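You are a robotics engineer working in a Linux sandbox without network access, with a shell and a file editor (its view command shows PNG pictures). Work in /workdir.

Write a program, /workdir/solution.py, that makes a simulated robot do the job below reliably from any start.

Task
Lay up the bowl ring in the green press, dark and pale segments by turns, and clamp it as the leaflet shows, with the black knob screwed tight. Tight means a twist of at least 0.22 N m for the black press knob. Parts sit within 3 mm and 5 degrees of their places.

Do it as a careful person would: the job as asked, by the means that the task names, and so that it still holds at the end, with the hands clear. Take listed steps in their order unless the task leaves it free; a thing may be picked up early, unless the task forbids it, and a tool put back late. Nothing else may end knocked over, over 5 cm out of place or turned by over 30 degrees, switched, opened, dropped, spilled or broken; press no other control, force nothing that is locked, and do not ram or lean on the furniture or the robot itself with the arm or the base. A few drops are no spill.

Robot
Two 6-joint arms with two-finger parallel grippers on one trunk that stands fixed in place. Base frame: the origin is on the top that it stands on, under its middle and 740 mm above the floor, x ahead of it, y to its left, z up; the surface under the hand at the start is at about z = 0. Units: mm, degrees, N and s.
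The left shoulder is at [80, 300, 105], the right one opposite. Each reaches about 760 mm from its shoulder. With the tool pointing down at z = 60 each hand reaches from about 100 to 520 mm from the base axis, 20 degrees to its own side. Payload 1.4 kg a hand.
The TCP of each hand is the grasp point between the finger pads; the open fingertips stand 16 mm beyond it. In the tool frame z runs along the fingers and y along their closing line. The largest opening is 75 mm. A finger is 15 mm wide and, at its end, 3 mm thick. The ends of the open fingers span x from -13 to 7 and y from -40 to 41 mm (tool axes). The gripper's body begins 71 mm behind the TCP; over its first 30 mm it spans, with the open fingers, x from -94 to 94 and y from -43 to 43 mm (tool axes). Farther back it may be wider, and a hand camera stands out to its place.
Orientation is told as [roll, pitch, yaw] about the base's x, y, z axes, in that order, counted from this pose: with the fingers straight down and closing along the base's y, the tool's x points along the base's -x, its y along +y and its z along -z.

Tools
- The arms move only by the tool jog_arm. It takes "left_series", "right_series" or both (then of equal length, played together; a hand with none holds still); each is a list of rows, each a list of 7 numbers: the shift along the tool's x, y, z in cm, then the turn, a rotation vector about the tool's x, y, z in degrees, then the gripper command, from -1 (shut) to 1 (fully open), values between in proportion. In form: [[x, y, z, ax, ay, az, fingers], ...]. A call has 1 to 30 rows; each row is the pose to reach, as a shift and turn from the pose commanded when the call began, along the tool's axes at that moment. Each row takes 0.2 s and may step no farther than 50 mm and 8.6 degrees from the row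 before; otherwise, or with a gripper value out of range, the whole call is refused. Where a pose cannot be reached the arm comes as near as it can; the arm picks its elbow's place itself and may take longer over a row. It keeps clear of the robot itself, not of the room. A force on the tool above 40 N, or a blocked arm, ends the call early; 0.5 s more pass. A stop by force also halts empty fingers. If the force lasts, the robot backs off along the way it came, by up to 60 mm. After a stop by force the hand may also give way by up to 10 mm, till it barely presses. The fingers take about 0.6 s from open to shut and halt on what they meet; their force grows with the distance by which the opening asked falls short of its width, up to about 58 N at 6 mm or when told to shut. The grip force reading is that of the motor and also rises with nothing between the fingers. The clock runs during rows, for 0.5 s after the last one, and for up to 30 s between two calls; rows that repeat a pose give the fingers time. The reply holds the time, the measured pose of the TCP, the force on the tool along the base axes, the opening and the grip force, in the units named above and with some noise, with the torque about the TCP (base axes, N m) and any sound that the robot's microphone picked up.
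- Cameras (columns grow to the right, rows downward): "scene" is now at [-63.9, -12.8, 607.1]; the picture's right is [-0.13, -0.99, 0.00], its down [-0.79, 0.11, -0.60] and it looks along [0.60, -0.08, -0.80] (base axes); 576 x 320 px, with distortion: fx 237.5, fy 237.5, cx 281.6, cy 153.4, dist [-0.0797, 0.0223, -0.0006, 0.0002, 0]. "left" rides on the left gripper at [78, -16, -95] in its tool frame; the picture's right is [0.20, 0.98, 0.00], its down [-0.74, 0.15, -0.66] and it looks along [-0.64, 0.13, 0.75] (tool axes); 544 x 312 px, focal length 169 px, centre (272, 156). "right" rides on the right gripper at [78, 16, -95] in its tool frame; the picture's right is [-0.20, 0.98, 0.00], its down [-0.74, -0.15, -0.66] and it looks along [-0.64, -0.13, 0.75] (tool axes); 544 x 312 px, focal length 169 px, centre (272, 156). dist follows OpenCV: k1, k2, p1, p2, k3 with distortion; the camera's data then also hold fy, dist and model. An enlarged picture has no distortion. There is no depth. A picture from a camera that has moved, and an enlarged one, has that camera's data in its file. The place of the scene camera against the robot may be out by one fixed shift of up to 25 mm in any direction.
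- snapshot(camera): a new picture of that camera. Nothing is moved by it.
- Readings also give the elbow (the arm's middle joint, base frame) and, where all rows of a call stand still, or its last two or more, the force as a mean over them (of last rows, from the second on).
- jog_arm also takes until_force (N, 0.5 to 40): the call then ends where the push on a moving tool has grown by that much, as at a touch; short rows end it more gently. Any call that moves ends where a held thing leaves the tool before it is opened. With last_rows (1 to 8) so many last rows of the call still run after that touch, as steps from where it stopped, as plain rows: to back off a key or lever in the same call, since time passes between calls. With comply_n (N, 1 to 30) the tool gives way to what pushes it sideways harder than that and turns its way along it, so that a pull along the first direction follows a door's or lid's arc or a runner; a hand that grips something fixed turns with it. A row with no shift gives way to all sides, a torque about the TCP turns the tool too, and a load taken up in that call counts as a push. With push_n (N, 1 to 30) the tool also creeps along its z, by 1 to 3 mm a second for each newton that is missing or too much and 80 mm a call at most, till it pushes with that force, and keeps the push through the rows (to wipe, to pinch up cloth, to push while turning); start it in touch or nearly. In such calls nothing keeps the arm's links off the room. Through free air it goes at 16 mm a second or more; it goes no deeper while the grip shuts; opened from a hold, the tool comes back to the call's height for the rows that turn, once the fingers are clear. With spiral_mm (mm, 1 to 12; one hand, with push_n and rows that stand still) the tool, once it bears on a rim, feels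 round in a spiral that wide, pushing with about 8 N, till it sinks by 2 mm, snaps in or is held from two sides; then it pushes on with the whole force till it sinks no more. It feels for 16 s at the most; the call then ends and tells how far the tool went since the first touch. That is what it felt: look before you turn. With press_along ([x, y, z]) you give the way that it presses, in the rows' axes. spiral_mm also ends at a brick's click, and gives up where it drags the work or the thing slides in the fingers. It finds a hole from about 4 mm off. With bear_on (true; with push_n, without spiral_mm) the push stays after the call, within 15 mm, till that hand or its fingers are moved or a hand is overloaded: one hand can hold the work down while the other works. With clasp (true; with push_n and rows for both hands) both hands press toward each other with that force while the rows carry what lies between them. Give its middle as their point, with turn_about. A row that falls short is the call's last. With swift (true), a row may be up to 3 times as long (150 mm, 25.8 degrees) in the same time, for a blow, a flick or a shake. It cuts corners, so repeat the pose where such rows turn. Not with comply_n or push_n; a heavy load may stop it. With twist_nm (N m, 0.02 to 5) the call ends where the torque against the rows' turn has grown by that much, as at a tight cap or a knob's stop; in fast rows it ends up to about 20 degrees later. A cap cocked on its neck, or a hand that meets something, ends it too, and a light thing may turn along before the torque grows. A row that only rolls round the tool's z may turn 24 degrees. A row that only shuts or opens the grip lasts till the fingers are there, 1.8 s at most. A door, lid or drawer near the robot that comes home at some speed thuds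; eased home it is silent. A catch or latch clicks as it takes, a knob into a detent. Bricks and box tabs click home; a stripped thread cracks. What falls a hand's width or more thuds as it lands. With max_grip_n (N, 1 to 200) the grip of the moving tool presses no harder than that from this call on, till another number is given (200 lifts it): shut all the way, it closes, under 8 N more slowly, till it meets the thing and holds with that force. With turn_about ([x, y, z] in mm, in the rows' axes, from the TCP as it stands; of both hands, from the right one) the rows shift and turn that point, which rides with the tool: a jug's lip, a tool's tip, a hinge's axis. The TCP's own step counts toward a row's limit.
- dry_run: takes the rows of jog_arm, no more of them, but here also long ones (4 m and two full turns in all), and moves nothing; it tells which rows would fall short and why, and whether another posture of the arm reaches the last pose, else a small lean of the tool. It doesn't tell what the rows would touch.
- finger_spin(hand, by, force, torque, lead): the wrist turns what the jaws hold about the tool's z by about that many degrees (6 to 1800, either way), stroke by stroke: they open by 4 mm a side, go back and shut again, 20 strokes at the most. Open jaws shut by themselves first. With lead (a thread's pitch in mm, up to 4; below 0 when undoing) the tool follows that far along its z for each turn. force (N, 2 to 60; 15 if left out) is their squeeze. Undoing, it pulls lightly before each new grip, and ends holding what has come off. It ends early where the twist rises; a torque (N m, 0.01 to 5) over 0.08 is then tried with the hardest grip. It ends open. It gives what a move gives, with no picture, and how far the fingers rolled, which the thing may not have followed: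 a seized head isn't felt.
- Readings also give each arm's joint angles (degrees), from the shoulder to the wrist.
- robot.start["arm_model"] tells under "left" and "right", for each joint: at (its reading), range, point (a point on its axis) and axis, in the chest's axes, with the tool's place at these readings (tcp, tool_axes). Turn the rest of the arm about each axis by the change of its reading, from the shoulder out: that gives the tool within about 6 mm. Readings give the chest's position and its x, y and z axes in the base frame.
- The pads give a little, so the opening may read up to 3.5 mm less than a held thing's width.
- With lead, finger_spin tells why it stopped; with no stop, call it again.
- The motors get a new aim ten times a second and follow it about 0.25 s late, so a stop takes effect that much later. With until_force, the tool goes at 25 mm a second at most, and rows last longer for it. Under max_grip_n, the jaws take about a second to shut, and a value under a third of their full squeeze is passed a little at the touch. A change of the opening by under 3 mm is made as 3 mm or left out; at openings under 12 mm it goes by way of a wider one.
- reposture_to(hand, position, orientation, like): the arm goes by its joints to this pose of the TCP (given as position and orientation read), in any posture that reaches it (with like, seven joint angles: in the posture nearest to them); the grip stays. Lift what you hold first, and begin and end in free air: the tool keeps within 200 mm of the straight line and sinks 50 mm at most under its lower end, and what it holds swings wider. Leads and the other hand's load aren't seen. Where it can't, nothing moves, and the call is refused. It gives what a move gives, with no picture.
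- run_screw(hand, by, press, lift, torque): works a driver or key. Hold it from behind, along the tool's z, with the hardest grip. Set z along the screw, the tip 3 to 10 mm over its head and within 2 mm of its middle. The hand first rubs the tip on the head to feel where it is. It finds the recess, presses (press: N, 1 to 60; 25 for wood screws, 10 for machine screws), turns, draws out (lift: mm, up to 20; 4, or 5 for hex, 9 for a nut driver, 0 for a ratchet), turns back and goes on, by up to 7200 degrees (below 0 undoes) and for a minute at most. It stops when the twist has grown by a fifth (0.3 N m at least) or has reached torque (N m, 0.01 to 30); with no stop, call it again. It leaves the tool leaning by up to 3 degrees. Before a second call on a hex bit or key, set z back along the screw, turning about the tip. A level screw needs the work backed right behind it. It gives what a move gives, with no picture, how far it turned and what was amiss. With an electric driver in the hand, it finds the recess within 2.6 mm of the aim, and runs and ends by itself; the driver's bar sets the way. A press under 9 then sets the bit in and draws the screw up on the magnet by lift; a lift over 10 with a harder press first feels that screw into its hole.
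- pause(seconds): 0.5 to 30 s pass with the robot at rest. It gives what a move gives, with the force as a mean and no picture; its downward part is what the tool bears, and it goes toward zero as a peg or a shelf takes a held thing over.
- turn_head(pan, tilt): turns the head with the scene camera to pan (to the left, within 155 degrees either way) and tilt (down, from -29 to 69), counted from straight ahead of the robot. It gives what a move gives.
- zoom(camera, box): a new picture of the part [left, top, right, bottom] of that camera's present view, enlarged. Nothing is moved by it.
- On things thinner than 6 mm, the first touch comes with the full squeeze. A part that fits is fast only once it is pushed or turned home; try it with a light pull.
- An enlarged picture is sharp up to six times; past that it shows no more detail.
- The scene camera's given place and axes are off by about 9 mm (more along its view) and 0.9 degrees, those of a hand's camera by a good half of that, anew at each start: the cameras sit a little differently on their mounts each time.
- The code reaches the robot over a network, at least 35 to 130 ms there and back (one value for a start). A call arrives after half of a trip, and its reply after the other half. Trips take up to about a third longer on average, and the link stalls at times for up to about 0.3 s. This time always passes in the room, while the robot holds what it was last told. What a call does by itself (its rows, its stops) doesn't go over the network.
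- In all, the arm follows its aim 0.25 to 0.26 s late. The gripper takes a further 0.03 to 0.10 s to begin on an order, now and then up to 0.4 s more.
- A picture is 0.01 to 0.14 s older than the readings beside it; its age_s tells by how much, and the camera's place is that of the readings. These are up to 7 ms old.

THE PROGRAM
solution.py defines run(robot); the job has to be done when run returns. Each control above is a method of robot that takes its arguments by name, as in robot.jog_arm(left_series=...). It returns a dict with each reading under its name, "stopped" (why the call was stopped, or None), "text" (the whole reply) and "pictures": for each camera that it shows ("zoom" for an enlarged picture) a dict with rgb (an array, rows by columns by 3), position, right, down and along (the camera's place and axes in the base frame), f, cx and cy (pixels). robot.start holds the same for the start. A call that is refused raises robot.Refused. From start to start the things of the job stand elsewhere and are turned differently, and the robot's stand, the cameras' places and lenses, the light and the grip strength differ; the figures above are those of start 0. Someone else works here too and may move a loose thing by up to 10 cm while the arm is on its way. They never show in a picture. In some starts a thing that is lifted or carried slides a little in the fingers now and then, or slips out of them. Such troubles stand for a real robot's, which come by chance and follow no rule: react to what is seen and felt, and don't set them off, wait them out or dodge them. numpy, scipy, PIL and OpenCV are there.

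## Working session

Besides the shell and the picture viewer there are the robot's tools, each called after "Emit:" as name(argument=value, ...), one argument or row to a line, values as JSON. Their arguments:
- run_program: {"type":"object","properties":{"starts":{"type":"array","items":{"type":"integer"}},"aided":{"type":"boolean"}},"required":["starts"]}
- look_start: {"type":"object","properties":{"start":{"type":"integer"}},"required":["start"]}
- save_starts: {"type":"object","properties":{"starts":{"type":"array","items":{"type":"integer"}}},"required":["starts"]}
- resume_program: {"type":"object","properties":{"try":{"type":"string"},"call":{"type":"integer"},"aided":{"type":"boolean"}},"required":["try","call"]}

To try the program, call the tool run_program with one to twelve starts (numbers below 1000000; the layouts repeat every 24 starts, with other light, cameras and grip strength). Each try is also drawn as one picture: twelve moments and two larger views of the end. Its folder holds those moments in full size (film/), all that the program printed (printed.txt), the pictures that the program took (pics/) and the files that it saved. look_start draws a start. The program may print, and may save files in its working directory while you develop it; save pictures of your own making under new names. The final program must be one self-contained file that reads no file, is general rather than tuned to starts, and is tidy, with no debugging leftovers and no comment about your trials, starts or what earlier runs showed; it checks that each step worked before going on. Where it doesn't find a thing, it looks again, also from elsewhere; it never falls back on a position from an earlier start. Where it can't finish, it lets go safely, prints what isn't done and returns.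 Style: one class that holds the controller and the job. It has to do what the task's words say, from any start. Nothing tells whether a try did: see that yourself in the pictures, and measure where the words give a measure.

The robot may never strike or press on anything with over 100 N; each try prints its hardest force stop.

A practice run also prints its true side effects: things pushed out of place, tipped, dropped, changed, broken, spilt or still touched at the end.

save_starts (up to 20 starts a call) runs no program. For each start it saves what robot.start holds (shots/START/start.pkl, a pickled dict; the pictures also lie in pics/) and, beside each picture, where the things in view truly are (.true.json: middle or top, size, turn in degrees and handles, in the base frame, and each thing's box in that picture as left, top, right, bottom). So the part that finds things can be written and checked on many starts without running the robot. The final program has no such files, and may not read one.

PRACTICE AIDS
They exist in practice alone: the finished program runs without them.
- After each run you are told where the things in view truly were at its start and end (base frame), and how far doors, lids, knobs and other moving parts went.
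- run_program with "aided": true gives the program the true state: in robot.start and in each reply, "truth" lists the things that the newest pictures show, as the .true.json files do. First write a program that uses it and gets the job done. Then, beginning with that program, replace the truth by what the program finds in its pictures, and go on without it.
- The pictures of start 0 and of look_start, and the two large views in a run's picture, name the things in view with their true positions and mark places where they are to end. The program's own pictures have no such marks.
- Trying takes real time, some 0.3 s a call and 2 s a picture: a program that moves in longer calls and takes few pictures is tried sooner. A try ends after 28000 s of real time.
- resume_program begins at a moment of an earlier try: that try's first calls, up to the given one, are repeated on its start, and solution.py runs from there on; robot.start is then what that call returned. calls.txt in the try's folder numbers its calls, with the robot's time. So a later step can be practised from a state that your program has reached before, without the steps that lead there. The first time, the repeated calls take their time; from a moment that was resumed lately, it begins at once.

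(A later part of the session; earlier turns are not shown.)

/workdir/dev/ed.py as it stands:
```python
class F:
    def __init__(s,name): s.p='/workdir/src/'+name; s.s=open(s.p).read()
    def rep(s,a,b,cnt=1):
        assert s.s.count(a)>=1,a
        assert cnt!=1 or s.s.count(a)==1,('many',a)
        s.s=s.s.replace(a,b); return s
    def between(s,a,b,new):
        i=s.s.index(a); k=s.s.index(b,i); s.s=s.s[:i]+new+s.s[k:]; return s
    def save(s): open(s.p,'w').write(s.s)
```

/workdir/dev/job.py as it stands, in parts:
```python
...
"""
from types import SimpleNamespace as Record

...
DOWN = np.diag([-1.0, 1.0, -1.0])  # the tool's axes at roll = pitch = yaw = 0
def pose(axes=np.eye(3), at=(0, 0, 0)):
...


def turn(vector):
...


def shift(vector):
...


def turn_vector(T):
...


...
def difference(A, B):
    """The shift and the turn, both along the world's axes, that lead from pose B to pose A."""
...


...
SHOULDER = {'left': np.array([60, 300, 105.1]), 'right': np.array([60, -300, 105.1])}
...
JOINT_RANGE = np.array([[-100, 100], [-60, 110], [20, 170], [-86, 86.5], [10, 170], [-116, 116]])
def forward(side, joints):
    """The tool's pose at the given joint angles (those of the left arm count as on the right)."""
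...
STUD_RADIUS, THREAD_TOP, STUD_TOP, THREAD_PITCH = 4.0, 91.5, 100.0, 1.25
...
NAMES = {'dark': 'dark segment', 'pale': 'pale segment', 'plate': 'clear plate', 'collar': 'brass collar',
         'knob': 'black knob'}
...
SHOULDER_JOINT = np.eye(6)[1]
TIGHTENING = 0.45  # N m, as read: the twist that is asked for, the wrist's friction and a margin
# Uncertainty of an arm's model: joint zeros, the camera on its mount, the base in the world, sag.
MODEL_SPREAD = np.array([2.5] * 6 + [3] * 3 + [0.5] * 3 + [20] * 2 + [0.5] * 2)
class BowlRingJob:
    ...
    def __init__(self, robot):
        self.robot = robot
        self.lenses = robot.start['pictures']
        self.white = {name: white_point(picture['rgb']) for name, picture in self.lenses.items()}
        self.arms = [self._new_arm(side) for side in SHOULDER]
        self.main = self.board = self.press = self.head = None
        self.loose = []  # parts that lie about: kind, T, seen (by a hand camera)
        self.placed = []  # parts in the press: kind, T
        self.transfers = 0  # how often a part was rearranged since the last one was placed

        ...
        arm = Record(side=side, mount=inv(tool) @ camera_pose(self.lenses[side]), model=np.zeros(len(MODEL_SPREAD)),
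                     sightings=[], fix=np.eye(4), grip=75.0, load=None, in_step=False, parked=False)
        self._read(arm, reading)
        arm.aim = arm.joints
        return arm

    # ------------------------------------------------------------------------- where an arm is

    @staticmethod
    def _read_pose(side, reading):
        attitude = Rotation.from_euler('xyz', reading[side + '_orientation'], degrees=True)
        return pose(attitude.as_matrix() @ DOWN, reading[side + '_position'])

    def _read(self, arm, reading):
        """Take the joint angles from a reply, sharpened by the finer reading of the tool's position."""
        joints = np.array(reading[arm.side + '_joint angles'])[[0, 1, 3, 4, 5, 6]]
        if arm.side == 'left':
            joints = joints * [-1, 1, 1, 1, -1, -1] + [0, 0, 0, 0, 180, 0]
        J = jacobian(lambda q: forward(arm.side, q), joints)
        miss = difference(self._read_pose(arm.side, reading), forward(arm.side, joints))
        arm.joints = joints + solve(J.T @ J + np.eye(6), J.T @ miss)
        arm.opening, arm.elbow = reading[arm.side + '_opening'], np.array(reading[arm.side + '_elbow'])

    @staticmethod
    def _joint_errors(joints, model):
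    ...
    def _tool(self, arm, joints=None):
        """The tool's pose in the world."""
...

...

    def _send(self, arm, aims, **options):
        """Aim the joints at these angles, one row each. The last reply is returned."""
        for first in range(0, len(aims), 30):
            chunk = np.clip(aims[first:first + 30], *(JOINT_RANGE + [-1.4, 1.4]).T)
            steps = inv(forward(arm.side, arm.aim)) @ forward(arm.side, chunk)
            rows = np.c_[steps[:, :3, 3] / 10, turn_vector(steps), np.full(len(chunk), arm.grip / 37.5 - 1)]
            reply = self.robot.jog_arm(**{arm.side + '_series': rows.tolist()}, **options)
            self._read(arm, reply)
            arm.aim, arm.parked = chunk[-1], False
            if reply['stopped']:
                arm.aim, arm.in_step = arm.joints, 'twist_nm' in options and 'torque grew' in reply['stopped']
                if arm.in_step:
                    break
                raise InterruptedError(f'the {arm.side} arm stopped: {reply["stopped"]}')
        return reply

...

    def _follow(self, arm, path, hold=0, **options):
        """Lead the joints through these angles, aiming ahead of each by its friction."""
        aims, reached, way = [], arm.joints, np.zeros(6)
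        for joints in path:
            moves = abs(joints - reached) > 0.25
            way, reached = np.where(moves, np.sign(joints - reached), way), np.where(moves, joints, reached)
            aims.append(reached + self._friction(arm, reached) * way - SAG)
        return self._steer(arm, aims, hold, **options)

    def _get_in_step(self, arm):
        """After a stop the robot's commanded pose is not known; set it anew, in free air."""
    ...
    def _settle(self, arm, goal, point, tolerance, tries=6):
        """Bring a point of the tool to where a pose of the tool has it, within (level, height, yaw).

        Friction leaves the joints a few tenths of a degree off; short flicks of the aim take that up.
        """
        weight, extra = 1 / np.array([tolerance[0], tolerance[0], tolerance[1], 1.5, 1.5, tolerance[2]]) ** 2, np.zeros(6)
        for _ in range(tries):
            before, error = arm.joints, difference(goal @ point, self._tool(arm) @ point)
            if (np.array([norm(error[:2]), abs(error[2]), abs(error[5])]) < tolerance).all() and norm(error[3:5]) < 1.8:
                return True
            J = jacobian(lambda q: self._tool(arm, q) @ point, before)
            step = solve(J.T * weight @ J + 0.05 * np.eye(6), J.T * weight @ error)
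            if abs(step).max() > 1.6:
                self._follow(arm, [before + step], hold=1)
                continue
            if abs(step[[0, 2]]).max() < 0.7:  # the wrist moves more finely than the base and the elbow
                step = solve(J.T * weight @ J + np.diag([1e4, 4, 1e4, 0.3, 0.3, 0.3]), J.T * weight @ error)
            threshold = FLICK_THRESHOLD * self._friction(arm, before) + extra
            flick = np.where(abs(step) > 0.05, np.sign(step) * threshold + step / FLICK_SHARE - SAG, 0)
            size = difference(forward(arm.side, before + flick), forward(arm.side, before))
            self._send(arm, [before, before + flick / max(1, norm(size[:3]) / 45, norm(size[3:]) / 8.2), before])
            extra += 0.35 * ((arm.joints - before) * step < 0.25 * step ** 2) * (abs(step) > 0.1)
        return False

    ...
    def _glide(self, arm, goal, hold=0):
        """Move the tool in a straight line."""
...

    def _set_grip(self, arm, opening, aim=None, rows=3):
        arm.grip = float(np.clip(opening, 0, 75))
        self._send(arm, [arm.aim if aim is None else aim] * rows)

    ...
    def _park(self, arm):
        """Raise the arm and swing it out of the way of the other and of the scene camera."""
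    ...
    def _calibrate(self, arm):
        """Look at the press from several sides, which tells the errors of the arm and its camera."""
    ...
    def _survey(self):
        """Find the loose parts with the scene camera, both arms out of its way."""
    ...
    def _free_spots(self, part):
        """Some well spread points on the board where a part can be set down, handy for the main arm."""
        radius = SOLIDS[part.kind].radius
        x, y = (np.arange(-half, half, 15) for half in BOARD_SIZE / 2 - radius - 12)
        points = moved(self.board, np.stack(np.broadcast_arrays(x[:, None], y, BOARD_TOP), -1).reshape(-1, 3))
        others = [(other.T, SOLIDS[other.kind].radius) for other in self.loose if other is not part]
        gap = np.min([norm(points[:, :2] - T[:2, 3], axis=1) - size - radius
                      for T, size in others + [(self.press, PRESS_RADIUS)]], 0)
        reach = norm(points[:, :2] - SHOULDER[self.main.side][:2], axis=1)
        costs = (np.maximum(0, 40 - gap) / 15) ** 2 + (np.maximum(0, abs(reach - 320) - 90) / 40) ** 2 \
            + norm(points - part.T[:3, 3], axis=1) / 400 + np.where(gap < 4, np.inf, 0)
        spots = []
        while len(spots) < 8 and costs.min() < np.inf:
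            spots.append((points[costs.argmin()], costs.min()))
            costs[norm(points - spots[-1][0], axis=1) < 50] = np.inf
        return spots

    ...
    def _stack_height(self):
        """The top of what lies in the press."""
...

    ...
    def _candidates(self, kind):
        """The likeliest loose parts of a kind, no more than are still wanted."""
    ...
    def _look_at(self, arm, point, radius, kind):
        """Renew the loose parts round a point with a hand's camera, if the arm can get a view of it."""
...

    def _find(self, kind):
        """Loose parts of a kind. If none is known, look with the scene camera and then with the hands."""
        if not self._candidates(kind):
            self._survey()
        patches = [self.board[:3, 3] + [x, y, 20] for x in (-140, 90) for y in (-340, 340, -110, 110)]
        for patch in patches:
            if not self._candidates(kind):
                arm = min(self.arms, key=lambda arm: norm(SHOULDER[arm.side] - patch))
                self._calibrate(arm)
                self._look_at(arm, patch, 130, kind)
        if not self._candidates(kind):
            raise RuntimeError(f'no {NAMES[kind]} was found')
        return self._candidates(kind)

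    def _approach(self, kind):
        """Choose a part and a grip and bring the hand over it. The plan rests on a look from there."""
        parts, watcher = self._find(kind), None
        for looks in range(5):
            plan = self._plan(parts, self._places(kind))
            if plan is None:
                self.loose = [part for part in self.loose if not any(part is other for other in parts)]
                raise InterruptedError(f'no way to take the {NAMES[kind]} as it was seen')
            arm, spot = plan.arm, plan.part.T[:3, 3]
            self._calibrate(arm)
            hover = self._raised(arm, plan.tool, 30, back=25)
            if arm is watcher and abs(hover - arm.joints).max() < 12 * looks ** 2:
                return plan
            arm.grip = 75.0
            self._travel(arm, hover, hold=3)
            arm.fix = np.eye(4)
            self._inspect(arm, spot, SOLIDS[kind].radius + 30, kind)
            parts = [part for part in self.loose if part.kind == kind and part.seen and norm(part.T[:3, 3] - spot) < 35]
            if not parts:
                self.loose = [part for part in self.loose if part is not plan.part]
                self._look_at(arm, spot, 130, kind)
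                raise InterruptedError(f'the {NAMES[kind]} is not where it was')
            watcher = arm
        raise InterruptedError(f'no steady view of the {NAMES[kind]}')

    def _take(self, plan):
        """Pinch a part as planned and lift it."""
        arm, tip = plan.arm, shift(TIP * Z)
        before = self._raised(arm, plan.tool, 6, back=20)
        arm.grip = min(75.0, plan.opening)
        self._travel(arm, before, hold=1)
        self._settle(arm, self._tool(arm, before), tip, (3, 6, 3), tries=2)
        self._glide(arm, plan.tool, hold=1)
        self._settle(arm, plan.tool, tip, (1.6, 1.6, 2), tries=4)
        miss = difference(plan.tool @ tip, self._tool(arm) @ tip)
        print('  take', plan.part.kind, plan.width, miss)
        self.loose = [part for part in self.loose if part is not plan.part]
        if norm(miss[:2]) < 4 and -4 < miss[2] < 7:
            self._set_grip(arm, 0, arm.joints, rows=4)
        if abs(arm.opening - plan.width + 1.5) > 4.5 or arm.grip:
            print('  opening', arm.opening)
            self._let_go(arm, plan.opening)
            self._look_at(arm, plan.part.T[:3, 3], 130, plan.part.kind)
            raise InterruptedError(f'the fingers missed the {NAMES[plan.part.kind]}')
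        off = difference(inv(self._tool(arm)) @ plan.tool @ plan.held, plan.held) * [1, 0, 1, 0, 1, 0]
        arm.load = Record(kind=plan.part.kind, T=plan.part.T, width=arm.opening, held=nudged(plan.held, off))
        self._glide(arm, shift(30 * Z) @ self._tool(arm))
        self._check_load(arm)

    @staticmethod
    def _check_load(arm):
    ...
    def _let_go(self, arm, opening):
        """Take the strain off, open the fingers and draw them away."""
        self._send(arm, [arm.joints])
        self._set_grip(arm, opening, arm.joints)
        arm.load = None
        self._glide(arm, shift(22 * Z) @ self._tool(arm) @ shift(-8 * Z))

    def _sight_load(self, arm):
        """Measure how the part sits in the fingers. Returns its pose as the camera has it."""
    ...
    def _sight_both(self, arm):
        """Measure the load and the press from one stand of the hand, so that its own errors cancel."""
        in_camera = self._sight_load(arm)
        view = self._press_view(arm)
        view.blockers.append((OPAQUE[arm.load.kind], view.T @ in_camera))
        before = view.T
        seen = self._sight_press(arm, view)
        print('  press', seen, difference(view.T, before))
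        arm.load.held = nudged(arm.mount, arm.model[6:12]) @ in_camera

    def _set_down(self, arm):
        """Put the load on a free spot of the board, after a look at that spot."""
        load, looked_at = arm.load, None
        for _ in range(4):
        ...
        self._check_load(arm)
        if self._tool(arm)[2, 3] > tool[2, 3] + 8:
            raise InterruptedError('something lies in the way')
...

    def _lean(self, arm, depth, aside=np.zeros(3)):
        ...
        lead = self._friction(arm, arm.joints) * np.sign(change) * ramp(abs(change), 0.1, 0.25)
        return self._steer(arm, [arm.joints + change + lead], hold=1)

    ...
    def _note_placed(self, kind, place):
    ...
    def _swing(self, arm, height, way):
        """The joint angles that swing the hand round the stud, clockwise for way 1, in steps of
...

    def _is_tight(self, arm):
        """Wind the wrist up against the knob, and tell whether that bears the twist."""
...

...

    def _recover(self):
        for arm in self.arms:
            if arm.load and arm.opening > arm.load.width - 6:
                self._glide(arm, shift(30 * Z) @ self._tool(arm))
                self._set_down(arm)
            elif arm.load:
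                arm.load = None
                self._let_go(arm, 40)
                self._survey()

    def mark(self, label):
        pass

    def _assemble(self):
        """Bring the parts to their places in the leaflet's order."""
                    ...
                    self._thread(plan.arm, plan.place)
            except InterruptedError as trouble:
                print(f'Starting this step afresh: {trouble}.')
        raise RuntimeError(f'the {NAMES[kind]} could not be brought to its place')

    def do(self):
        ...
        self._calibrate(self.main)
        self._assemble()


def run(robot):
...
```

View /workdir/tmp/m.png

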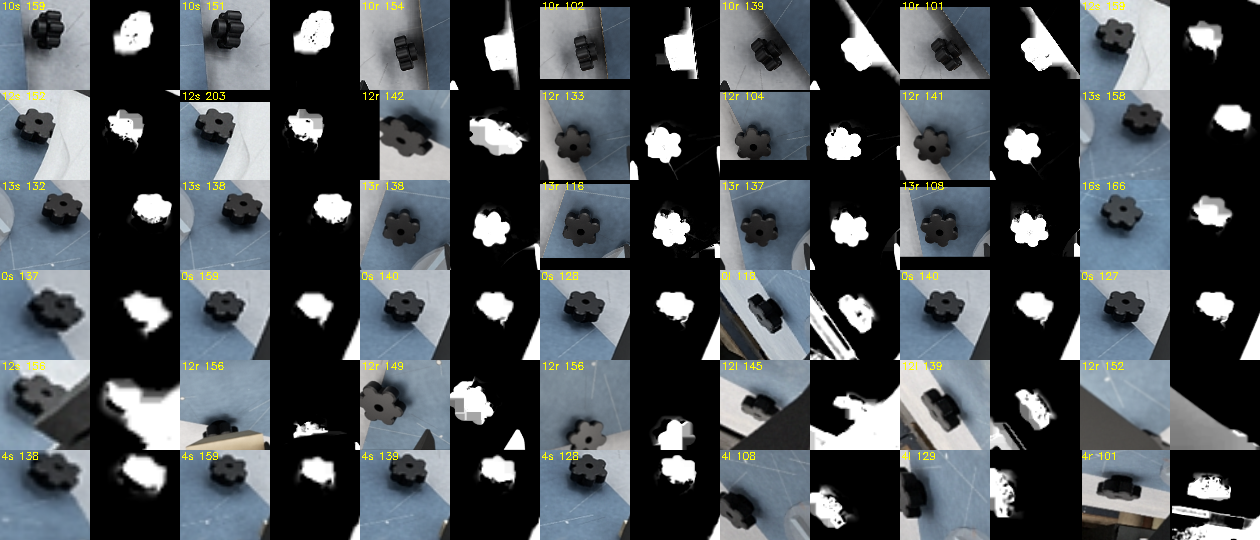

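```bash
cd /workdir/dev && python3 - <<'E'
from ed import F
f=F('50_class.py')
f.between("    def _send(self","    @staticmethod\n    def _friction",'''    def _send(self, arm, aims):
        """Aim the joints at these angles, one row each."""
        for first in range(0, len(aims), 30):
            chunk = np.clip(aims[first:first + 30], *AIM_RANGE.T)
            steps = inv(forward(arm.side, arm.aim)) @ forward(arm.side, chunk)
            rows = np.c_[steps[:, :3, 3] / 10, turn_vector(steps), np.full(len(chunk), arm.grip / 37.5 - 1)]
            reply = self.robot.jog_arm(**{arm.side + '_series': rows.tolist()})
            self._read(arm, reply)
            arm.aim, arm.parked = chunk[-1], False
            if reply['stopped']:
                arm.aim, arm.in_step = arm.joints, False
                raise InterruptedError(f'the {arm.side} arm {reply["stopped"]}')

    @staticmethod
    def _row_lengths(arm, aims):
        """The steps from aim to aim, as shares of the longest that a row may make."""
        poses = forward(arm.side, np.clip(aims, *AIM_RANGE.T))
        steps = difference(poses[1:], poses[:-1])
        return np.maximum(norm(steps[:, :3], axis=1) / 46, norm(steps[:, 3:], axis=1) / 8.25)

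    def _steer(self, arm, aims, hold=0):
        """Aim the joints at these angles in turn, with rows put in between where a step is too long."""
        rows = [arm.aim]
        for aim in aims:
            between = np.array([rows[-1], aim])
            while self._row_lengths(arm, between).max() > 1:
                between = np.linspace(rows[-1], aim, len(between) + 1)
            rows += list(between[1:])
        self._send(arm, rows[1:] + rows[-1:] * hold)

''')
f.rep("def _follow(self, arm, path, hold=0, **options):","def _follow(self, arm, path, hold=0):")
f.rep("        return self._steer(arm, aims, hold, **options)","        self._steer(arm, aims, hold)")
f.rep('''            size = difference(forward(arm.side, before + flick), forward(arm.side, before))
            self._send(arm, [before, before + flick / max(1, norm(size[:3]) / 45, norm(size[3:]) / 8.2), before])
''','''            flick /= max(1, 1.02 * self._row_lengths(arm, [before, before + flick])[0])
            self._steer(arm, [before, before + flick, before])
''')
f.rep('''        self._send(arm, [arm.aim if aim is None else aim] * rows)''','''        self._steer(arm, [arm.joints], hold=rows - 1)''')
f.rep("def _set_grip(self, arm, opening, aim=None, rows=3):","def _set_grip(self, arm, opening, rows=3):")
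f.rep('''        arm.opening, arm.elbow = reading[arm.side + '_opening'], np.array(reading[arm.side + '_elbow'])
''','''        arm.opening, arm.elbow = reading[arm.side + '_opening'], np.array(reading[arm.side + '_elbow'])
        arm.twist = reading[arm.side + '_wrist_torque'][2]
''')
f.rep("TIGHTENING = 0.45  # N m, as read: the twist that is asked for, the wrist's friction and a margin\n",
 "AIM_RANGE = JOINT_RANGE + [-1.4, 1.4]\nTIGHTENING = 0.58  # N m as read: the 0.22 asked for, the wrist's friction and a margin\n")
f.rep('''        self.transfers = 0  #''','''        self.plate_rest = None  # where the plate lay at first, on its two strips
        self.transfers = 0  #''')
f.save()
f=F('60_plan.py')
f.rep('''        gap = np.min(''','''        if part.kind != 'plate' and self.plate_rest is not None:
            others.append((self.plate_rest, 60))
        gap = np.min(''').save()
f=F('70_job.py')
f.rep("self._set_grip(arm, 0, arm.joints, rows=4)","self._set_grip(arm, 0, rows=4)")
f.rep('''        self._send(arm, [arm.joints])
        self._set_grip(arm, opening, arm.joints)
''','''        self._steer(arm, [arm.joints])
        self._set_grip(arm, opening)
''')
f.rep("        return self._steer(arm, [arm.joints + change + lead], hold=1)","        self._steer(arm, [arm.joints + change + lead], hold=1)")
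f.rep('''        self._glide(arm, shift(30 * Z) @ self._tool(arm))
        self._check_load(arm)

    @staticmethod''','''        if plan.part.kind == 'plate' and self.plate_rest is None:
            self.plate_rest = plan.part.T
        self._glide(arm, shift(30 * Z) @ self._tool(arm))
        self._check_load(arm)

    @staticmethod''')
f.between("    def _is_tight(self","    def _recover",'''    def _stroke(self, arm, height):
        """Turn the knob in the fingers as far as the wrist goes, or till it is tight. Returns the angle.

        The twist is read at rest, between short moves.
        """
        path, start = self._swing(arm, height, 1)[1:], self._tool(arm)
        while len(path) and arm.twist < TIGHTENING:
            steps = 6 if arm.twist < 0.17 else 2
            self._follow(arm, path[:steps])
            path = path[steps:]
        return (30 - difference(self._tool(arm), start)[5]) % 360 - 30

    def _screw(self, arm, place):
        """Screw down the knob, which the hand holds on the stud's tip, stroke by stroke."""
        load, travel, turned = arm.load, THREAD_TOP - self._stack_height(), 0
        load.held = load.held @ turn(np.degrees(np.arctan2(-load.held[1, 0], load.held[1, 1])) * Z)
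        for _ in range(70):
            height = place[2, 3] + max(0, travel - THREAD_PITCH * turned / 360)
            try:
                turned += self._stroke(arm, height - (3 if turned < 400 else 1))
                print('    stroke', round(turned), arm.twist, arm.joints, arm.opening, self.robot.t)
                if arm.twist >= TIGHTENING:
                    break
                self._set_grip(arm, 68)
                load.held = pose(DOWN, [-6, 0, 1])
                back = self._swing(arm, height, -1)
                self._follow(arm, back[:1 + (len(back) - 1) // 8 * 8], hold=1)  # its six lobes repeat every 8 steps
                self._set_grip(arm, 0, rows=2)
            except InterruptedError as trouble:
                print(f'Turning on: {trouble}.')
                self._get_in_step(arm)
        tight = arm.twist >= TIGHTENING
        self._let_go(arm, 68)
        self._glide(arm, shift(25 * Z) @ self._tool(arm))
        if not tight or turned < 0.7 * 360 * travel / THREAD_PITCH:
            raise RuntimeError('the knob did not screw down tight')
        self._note_placed('knob', place)

''')
f.between("    def _recover","    def mark",'''    def _recover(self):
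        """Empty the hands: set down what they still hold, and look for what they have lost."""
        for arm in filter(lambda arm: arm.load, self.arms):
            self._get_in_step(arm)
            self._set_grip(arm, 0)
            if arm.opening > arm.load.width - 6:
                self._glide(arm, shift(30 * Z) @ self._tool(arm))
                self._set_down(arm)
            else:
                self._let_go(arm, 20)
                self._survey()

''')
f.rep('''        if self._tool(arm)[2, 3] > tool[2, 3] + 8:''','''        if self._tool(arm)[2, 3] > tool[2, 3] + 11:''')
f.rep('''        self._sight_load(arm)
        _, tool, final, _ = self._plan_rest''','''        with suppress(InterruptedError):
            self._sight_load(arm)
        _, tool, final, _ = self._plan_rest''')
f.between("    def _find(self","    def _approach",'''    def _find(self, kind):
        """Loose parts of a kind. If none is known, look with the scene camera and then with the hands."""
        for offset in (0, -35):
            if not self._candidates(kind):
                self._survey()
            patches = [self.board[:3, 3] + [x + offset, y + offset, 20] for x in (-140, 90) for y in (-340, -110, 110, 340)]
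            for patch in sorted(patches, key=lambda patch: -abs(patch[1])):
                if not self._candidates(kind):
                    arm = min(self.arms, key=lambda arm: norm(SHOULDER[arm.side] - patch) - 150 * (arm is self.main))
                    self._calibrate(arm)
                    self._look_at(arm, patch, 130, kind)
        if not self._candidates(kind):
            raise RuntimeError(f'no {NAMES[kind]} was found')
        return self._candidates(kind)

''')
f.rep('''            except InterruptedError as trouble:
                print(f'Starting this''','''            except (InterruptedError, self.robot.Refused) as trouble:
                print(f'Starting this''')
f.rep('''        self._assemble()
''','''        self._assemble()
        self._park(self.main)
''')
f.save()
f=F('10_geo.py'); f.rep("from types import","from contextlib import suppress\nfrom types import").save()
E
cd .. && ./mk.sh && grep -n "_send(" dev/job.py; cat dev/t7.py dev/t8.py; python3 mont.py tmp/m.png 2 1.1 shots/2/pics/*scene.png shots/10/pics/*scene.png
```

```text
691:    def _send(self, arm, aims):
719:        self._send(arm, rows[1:] + rows[-1:] * hold)
# planner feasibility on all layouts, from surveys of the saved starts' truth (approximate attitudes)
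from dv import *
import json,glob
def world(s):
    st=pickle.load(open(f'/workdir/shots/{s}/start.pkl','rb')); j=J.BowlRingJob(Record(start=st)); th={}
    for f in glob.glob(f'/workdir/shots/{s}/pics/*.true.json'):
        for t in json.load(open(f))['things']: th[t['name'],tuple(t['centre'])]=t
    c=[t['centre'] for t in th.values() if 'plate' in t['name']]; p=[t['centre'] for t in th.values() if t['name']=='ring press']
    c=np.array(c[0])-[90,-200,0] if c else np.array(p[0]); c[2]=0
    j.press=shift(c); j.board=shift(c+[30,0,0]); j.main=min(j.arms,key=lambda a:norm(SHOULDER[a.side][:2]-c[:2]))
    for t in th.values():
        if t['name'] not in KIND: continue
        k=KIND[t['name']]; loc=np.array(t['centre'])-j.board[:3,3]; out=np.sign(loc[0])*X if abs(loc[0])-170>abs(loc[1])-350 else np.sign(loc[1])*Y
        R=turn((t['yaw']+90)*Z); tl=t['tilt']
        if k in('dark','pale') and tl>50: R=R@turn(90*(1 if t['centre'][0]%2 else -1)*Y); tl=abs(tl-90)
        T=shift(t['centre'])@turn(tl*np.cross(Z,out))@R
        j.loose.append(Record(kind=k,T=T,seen=True,merit=2))
    for a in j.arms: a.parked=True; a.model[:6]=np.random.default_rng(s+seed).normal(0,1.8,6)*(seed>0)
    return j
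seed=int(sys.argv[1])
for s in map(int,sys.argv[2:]) if sys.argv[2:] else range(24):
    j=world(s); out=[]; t0=time.time()
    for kind in('dark','pale','plate','collar','knob'):
        for it in range(14):
            parts=[p for p in j.loose if p.kind==kind]
            if not parts: break
            p=j._plan(parts,j._places(kind))
            if not p: out.append(f'!{kind}{[q.T[:3,3].round().tolist() for q in parts]}'); break
            tl=tilt(-p.tool[:3,2])
            if p.place is None: r=j._plan_rest(p.arm,p.part,p.held[None],[p.width],np.zeros(1),j._joints_for(p.arm,p.tool)[5:]); out.append(f"{p.arm.side[0].upper()}{tl:.0f}>{tilt(-r[1][:3,2]):.0f}"+("?" if p.cost>24 else "")); p.part.T=r[2]; j.transfers+=1
            else: j.transfers=0; out.append(kind[0]+(f'{tl:.0f}' if tl>5 else '')+(f'({p.cost:.0f})' if p.cost>4 else '')); j.loose=[q for q in j.loose if q is not p.part]; j.placed.append(Record(kind=kind,T=p.place))
    print(s,' '.join(out),f'{time.time()-t0:.0f}s',flush=True)
import sys; sys.argv=['',0,'99'][:2]+['2']
src=open('t7.py').read().split('seed=int')[0]; seed=0; exec(src)
for s in(2,10):
    j=world(s); p=[p for p in j.loose if p.kind=='collar'][0]; print(p.T)
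    j.loose=[p]; w=grips('collar',p.T); a=j.arms[0]; q=j._joints_for(a,w.tool); ok=np.flatnonzero(leeway(q)>0); print(len(w.tool),len(ok))
    res=[]
    for i in ok:
        hand=[(FINGER,w.tool[i]@f) for f in finger_poses(w.width[i]+10)]; F=np.vstack([moved(T,s.points) for s,T in hand]); B=moved(w.tool[i],BODY.points)
        r=[F[:,2].min(),distance_to([(BOARD,j.board)],F),distance_to([(BOARD,j.board)],B),j._room_behind(np.vstack([F,B])),distance_to([(COLLAR,p.T)],F),distance_to([(PRESS,j.press)],np.vstack([F,B]))]
        res.append([min(r),w.width[i],tilt(-w.tool[i,:3,2]),w.cost[i],*q[i],*r])
    res=np.array(res); print(res[np.argsort(-res[:,0])[:6]].round(0))
for pitch in (0,10,20,30,35,40,45):
    print(pitch,[max(r for r in range(300,800,2) if leeway(inverse('left',shift([60+r,300,12])@turn(-pitch*Y)@turn(y*Z)@pose(DOWN)@shift(-16*Z)))>0) for y in(0,45,90,112)])
```

View /workdir/tmp/m.png

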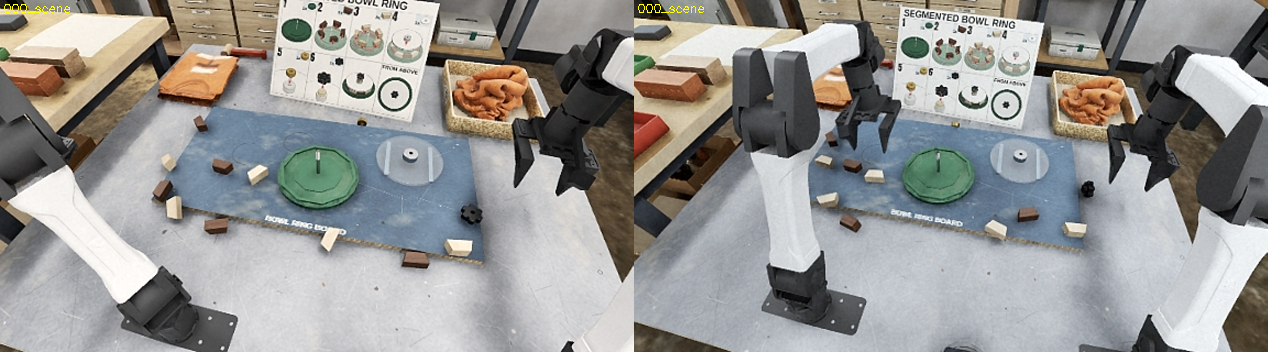

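```bash
cd /workdir && cat mk.sh && wc -l src/*.py && cat src/10_geo.py src/20_solids.py
```

```text
#!/bin/sh
cat /workdir/src/*.py > /workdir/dev/job.py
  120 src/10_geo.py
  124 src/20_solids.py
  276 src/30_vision.py
   77 src/40_grips.py
  488 src/50_class.py
  170 src/60_plan.py
  396 src/70_job.py
 1651 total
"""Lay up a ten-segment bowl ring in its press and clamp it with plate, collar and knob.

Units are mm, degrees, N and s. A pose is a 4 x 4 matrix. The world frame is the base frame as the
scene camera sees it, levelled on the work board; each arm is calibrated against it on the press.
"""
from contextlib import suppress
from types import SimpleNamespace as Record

import cv2
import numpy as np
from numpy.linalg import inv, norm, solve
from scipy.spatial import ConvexHull
from scipy.spatial.transform import Rotation

# ---------------------------------------------------------------------------------- rigid motions

X, Y, Z = np.eye(3)
DOWN = np.diag([-1.0, 1.0, -1.0])  # the tool's axes at roll = pitch = yaw = 0


def pose(axes=np.eye(3), at=(0, 0, 0)):
    axes, at = np.asarray(axes), np.asarray(at)
    T = np.zeros(np.broadcast_shapes(axes.shape[:-2], at.shape[:-1]) + (4, 4))
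    T[..., :3, :3], T[..., :3, 3], T[..., 3, 3] = axes, at, 1
    return T


def turn(vector):
    return pose(Rotation.from_rotvec(vector, degrees=True).as_matrix())


def shift(vector):
    return pose(at=vector)


def turn_vector(T):
    return Rotation.from_matrix(T[..., :3, :3]).as_rotvec(degrees=True)


def moved(T, points):
    return points @ np.swapaxes(T[..., :3, :3], -1, -2) + T[..., None, :3, 3]


def difference(A, B):
    """The shift and the turn, both along the world's axes, that lead from pose B to pose A."""
    return np.concatenate([A[..., :3, 3] - B[..., :3, 3], turn_vector(A @ inv(B))], -1)


def nudged(T, step):
    """Pose T after a shift and a turn about its own origin, as `difference` gives them."""
    return pose(turn(step[..., 3:])[..., :3, :3] @ T[..., :3, :3], T[..., :3, 3] + step[..., :3])


def tilt(direction):
    """The angle between a direction and the vertical."""
    return np.degrees(np.arccos(np.clip(direction[..., 2], -1, 1)))


def unit(vector):
    return vector / (norm(vector, axis=-1, keepdims=True) + 1e-12)


def ramp(value, zero, one):
    return np.clip((value - zero) / (one - zero), 0, 1)


# --------------------------------------------------------------------------------- arm kinematics

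SHOULDER = {'left': np.array([60, 300, 105.1]), 'right': np.array([60, -300, 105.1])}
UPPER_ARM, FOREARM, WRIST_LINK, FOREARM_BEND = 264.0, 252.25, 74.0, np.radians(13.76)
WRIST = np.array([-44, 0, -166.3])  # where the last two axes meet, in the tool frame
JOINT_RANGE = np.array([[-100, 100], [-60, 110], [20, 170], [-86, 86.5], [10, 170], [-116, 116]])


def forward(side, joints):
    """The tool's pose at the given joint angles (those of the left arm count as on the right)."""
    a, b, c, d, e, f = np.radians(np.moveaxis(joints, -1, 0))[..., None]
    out, across = np.cos(a) * X + np.sin(a) * Y, np.cos(a) * Y - np.sin(a) * X
    upper, fore, link = (np.sin(t) * out + np.cos(t) * Z for t in (b, b + c - FOREARM_BEND, b + c + d))
    z = np.cos(e) * across + np.sin(e) * link
    x = np.cross(across, link)
    x = np.cos(f) * x + np.sin(f) * np.cross(z, x)
    axes = np.stack([x, np.cross(z, x), z], -1)
    wrist = SHOULDER[side] + 20 * out + UPPER_ARM * upper + FOREARM * fore + WRIST_LINK * link
    return pose(axes, wrist - axes @ WRIST)


def inverse(side, T):
    """The joint angles that give a pose of the tool, whether or not they lie within their ranges."""
    def dot(u, v):
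        return (u * v).sum(-1, keepdims=True)

    x, z = T[..., :3, 0], T[..., :3, 2]
    wrist = T[..., :3, 3] + T[..., :3, :3] @ WRIST - SHOULDER[side]
    a = np.arctan2(wrist[..., 1:2], wrist[..., :1])
    out, across = np.cos(a) * X + np.sin(a) * Y, np.cos(a) * Y - np.sin(a) * X
    pitch = np.arctan2(dot(z, out), z[..., 2:]) % (2 * np.pi)
    link = np.sin(pitch) * out + np.cos(pitch) * Z
    x0 = np.cross(across, link)
    reach, height = dot(wrist - WRIST_LINK * link, out) - 20, (wrist - WRIST_LINK * link)[..., 2:]
    cosine = (reach ** 2 + height ** 2 - UPPER_ARM ** 2 - FOREARM ** 2) / (2 * UPPER_ARM * FOREARM)
    c = np.arccos(np.clip(cosine, -1, 1))
    b = np.arctan2(reach, height) - np.arctan2(FOREARM * np.sin(c), UPPER_ARM + FOREARM * cosine)
    c = c + FOREARM_BEND
    e = np.arccos(np.clip(dot(z, across), -1, 1))
    f = np.arctan2(dot(x, np.cross(z, x0)), dot(x, x0))
    return np.degrees(np.concatenate([a, b, c, pitch - b - c, e, f], -1))


def leeway(joints):
    """How far the joint nearest to the end of its range is from it; negative if out of reach."""
    return np.minimum(joints - JOINT_RANGE[:, 0], JOINT_RANGE[:, 1] - joints).min(-1)


def jacobian(function, at, step=0.01):
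    """How the pose(s) that a function returns change with each of its parameters."""
    here = function(at)
    return np.stack([difference(function(at + d), here) / step for d in np.eye(len(at)) * step], -1)


# ------------------------------------------------------------------------------------ the things

BOARD_SIZE, BOARD_TOP = np.array([340, 700]), 14.0
PRESS_RADIUS, PRESS_FLOOR, RIM_HEIGHT, STEP_HEIGHT = 92.0, 27.5, 5.0, 3.0
STUD_RADIUS, THREAD_TOP, STUD_TOP, THREAD_PITCH = 4.0, 91.5, 100.0, 1.25
RING_RADIUS = 64.0  # from the stud to the middle of a seated segment
HOLE_RADIUS, HUB_RADIUS = 4.2, 17.0


def polygon(radius, count, phase=0.0):
    angles = np.radians(phase + np.arange(count) * 360 / count)
    return radius * np.c_[np.cos(angles), np.sin(angles)]


def prism(outline, bottom, top):
    return np.vstack([np.c_[outline, np.full(len(outline), z)] for z in (bottom, top)])


def cylinder(radius, bottom, top, chamfer=0.0, count=24):
    rings = [prism(polygon(radius, count), bottom + chamfer, top - chamfer)]
    return np.vstack(rings + [prism(polygon(radius - chamfer, count), bottom, top)] * bool(chamfer))


def make_solid(pieces, gap, holes=(), keep=None):
    """A solid made of convex pieces, with points along its edges and the faces that meet there.

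    `holes` are (height, way it faces) of the mouths of its bore; `keep` selects among the edges.
    """
    hulls, edges = [], []
    for number, corners in enumerate(pieces):
        hull = ConvexHull(corners)
        hulls.append(np.unique(hull.equations.round(5), axis=0))
        normals = hull.equations[:, :3]
        for face, k in np.ndindex(hull.neighbors.shape):
            other = hull.neighbors[face, k]
            if other > face and normals[face] @ normals[other] < 0.9999:
                a, b = corners[np.delete(hull.simplices[face], k)]
                count = max(1, round(norm(b - a) / gap))
                edges += [[*(a + (b - a) * (i + 0.5) / count), *unit(b - a), *normals[face], *normals[other], number]
                          for i in range(count)]
    for height, way in holes:
        edges += [[*(HOLE_RADIUS * out), height, -out[1], out[0], 0, 0, 0, way, 0, 0, way, -1]
                  for out in polygon(1, 32)]
    points, along, face_a, face_b, piece = np.split(np.array(edges), [3, 6, 9, 12], axis=1)
    piece = piece[:, 0]
    use = np.ones(len(points), bool) if keep is None else keep(points, along)
    for number, planes in enumerate(hulls):
        use &= (piece == number) | (piece < 0) | (outside(planes, points - 0.4 * unit(face_a + face_b)) > -0.1)
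    sharp = ((face_a * face_b).sum(1) < 0.9) | (piece < 0)
    return Record(pieces=pieces, hulls=hulls, points=points[use], along=along[use], face_a=face_a[use],
                  face_b=face_b[use], piece=piece[use], sharp=sharp[use], radius=norm(points, axis=1).max())


def outside(planes, points):
    """How far points lie outside a convex piece (a lower bound; negative inside)."""
    return (points @ planes[:, :3].T + planes[:, 3]).max(-1)


def make_press(contents=()):
    """The press, with the convex pieces that lie in it. Only its edges round the stud are used."""
    def decagon(apothem):
        return polygon(apothem / np.cos(np.radians(18)), 10, 18)

    def distinct(points, along):
        radius = norm(points[:, :2], axis=1)
        round_the_stud = abs((unit(points[:, :2]) * along[:, :2]).sum(1)) < 0.5
        return (radius < 10) | round_the_stud & (abs(along[:, 2]) < 0.5) & (points[:, 2] > BOARD_TOP + 1)

    inner, outer = decagon(75.7), decagon(83.0)
    rim = [prism([inner[i - 1], inner[i], outer[i], outer[i - 1]], PRESS_FLOOR, PRESS_FLOOR + RIM_HEIGHT)
           for i in range(10)]
    return make_solid([cylinder(PRESS_RADIUS, BOARD_TOP, PRESS_FLOOR, count=40),
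                       prism(decagon(52.3), PRESS_FLOOR, PRESS_FLOOR + STEP_HEIGHT),
                       cylinder(STUD_RADIUS, PRESS_FLOOR + STEP_HEIGHT, THREAD_TOP),
                       cylinder(STUD_RADIUS - 1, THREAD_TOP, STUD_TOP), *rim, *contents], 4, keep=distinct)


def leanings(tilts, count):
    """Level, and each of the tilts toward so many sides."""
    return [np.eye(4)] + [turn(angle * np.r_[way, 0]) for angle in tilts for way in polygon(1, count)]


def spins(span, step):
    return [turn(angle * Z) for angle in np.arange(0, span, step)]


BOARD = make_solid([prism(BOARD_SIZE / 2 * [[1, 1], [-1, 1], [-1, -1], [1, -1]], 0, BOARD_TOP)], 8,
                   keep=lambda points, along: points[:, 2] > BOARD_TOP - 0.1)
PRESS = make_press()
PRESS_BASE = make_solid(PRESS.pieces[:1], 4)

# A segment's x points out of the ring and its y along it. `rests` are the ways a part can lie on
# a level top, `guesses` the attitudes that a picture is searched for.
SEGMENT = make_solid([prism([[10.9, -24], [10.9, 24], [-10.9, 16.95], [-10.9, -16.95]], -10.9, 10.9)], 2)
SEGMENT.rests = [np.eye(4), turn(90 * Y), turn(-90 * Y), turn(90 * X) @ turn(-18 * Z)]
SEGMENT.guesses = np.array([lean @ spin @ rest for lean in leanings([27], 6) for rest in SEGMENT.rests[:3]
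                            for spin in spins(360 if rest[2, 2] > 0.5 else 180, 15)]
                           + [spin @ SEGMENT.rests[3] for spin in spins(360, 15)])
COLLAR = make_solid([cylinder(13, -5, 5, 0.7)], 2, holes=[(5, 1), (-5, -1)])
COLLAR.guesses = np.array(leanings([22, 45, 67, 90], 16))
KNOB = make_solid([cylinder(16.5, -3, 11, 1.2), cylinder(11, -11, -3, 0.5)]
                  + [cylinder(6.5, -3, 11, 1.5, 18) + np.r_[at, 0] for at in polygon(15.5, 6)], 3,
                  holes=[(11, 1), (-11, -1)])
KNOB.guesses = np.array([lean @ spin for lean in leanings([20], 8) + [turn(180 * X)] for spin in spins(60, 15)]
                        + [heading @ turn(angle * X) @ spin for angle in (38, 55, 72, 90, 115)
                           for heading in spins(360, 15) for spin in spins(60, 30)])
PLATE = make_solid([cylinder(78, -12, -4), cylinder(HUB_RADIUS, -4, 12, 0.8, 32)], 3, holes=[(12, 1)])
PLATE.guesses = np.eye(4)[None]
SOLIDS = {'dark': SEGMENT, 'pale': SEGMENT, 'plate': PLATE, 'collar': COLLAR, 'knob': KNOB}
OPAQUE = SOLIDS | {'plate': make_solid(PLATE.pieces[1:], 3)}  # what of each part hides other things
NAMES = {'dark': 'dark segment', 'pale': 'pale segment', 'plate': 'clear plate', 'collar': 'brass collar',
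         'knob': 'black knob'}

# A finger in the tool frame, with its pad at y = 0: (z, x from, x to, thickness) from the tip back.
FINGER_SECTIONS = np.array([[16, -5.5, 6.5, 2], [-20, -37, 6.5, 6], [-45, -62, 7, 15], [-66, -95, 8, 23]])
FINGER = make_solid([np.array([[x, y, z] for z, x0, x1, thick in FINGER_SECTIONS[i:i + 2]
                               for x in (x0, x1) for y in (0, thick)]) for i in range(3)], 4)


def finger_poses(opening):
    """The two fingers in the tool frame; the second is the mirror image of the first."""
    return [mirror @ shift(opening / 2 * Y) for mirror in (np.eye(4), np.diag([1.0, -1, 1, 1]))]
```

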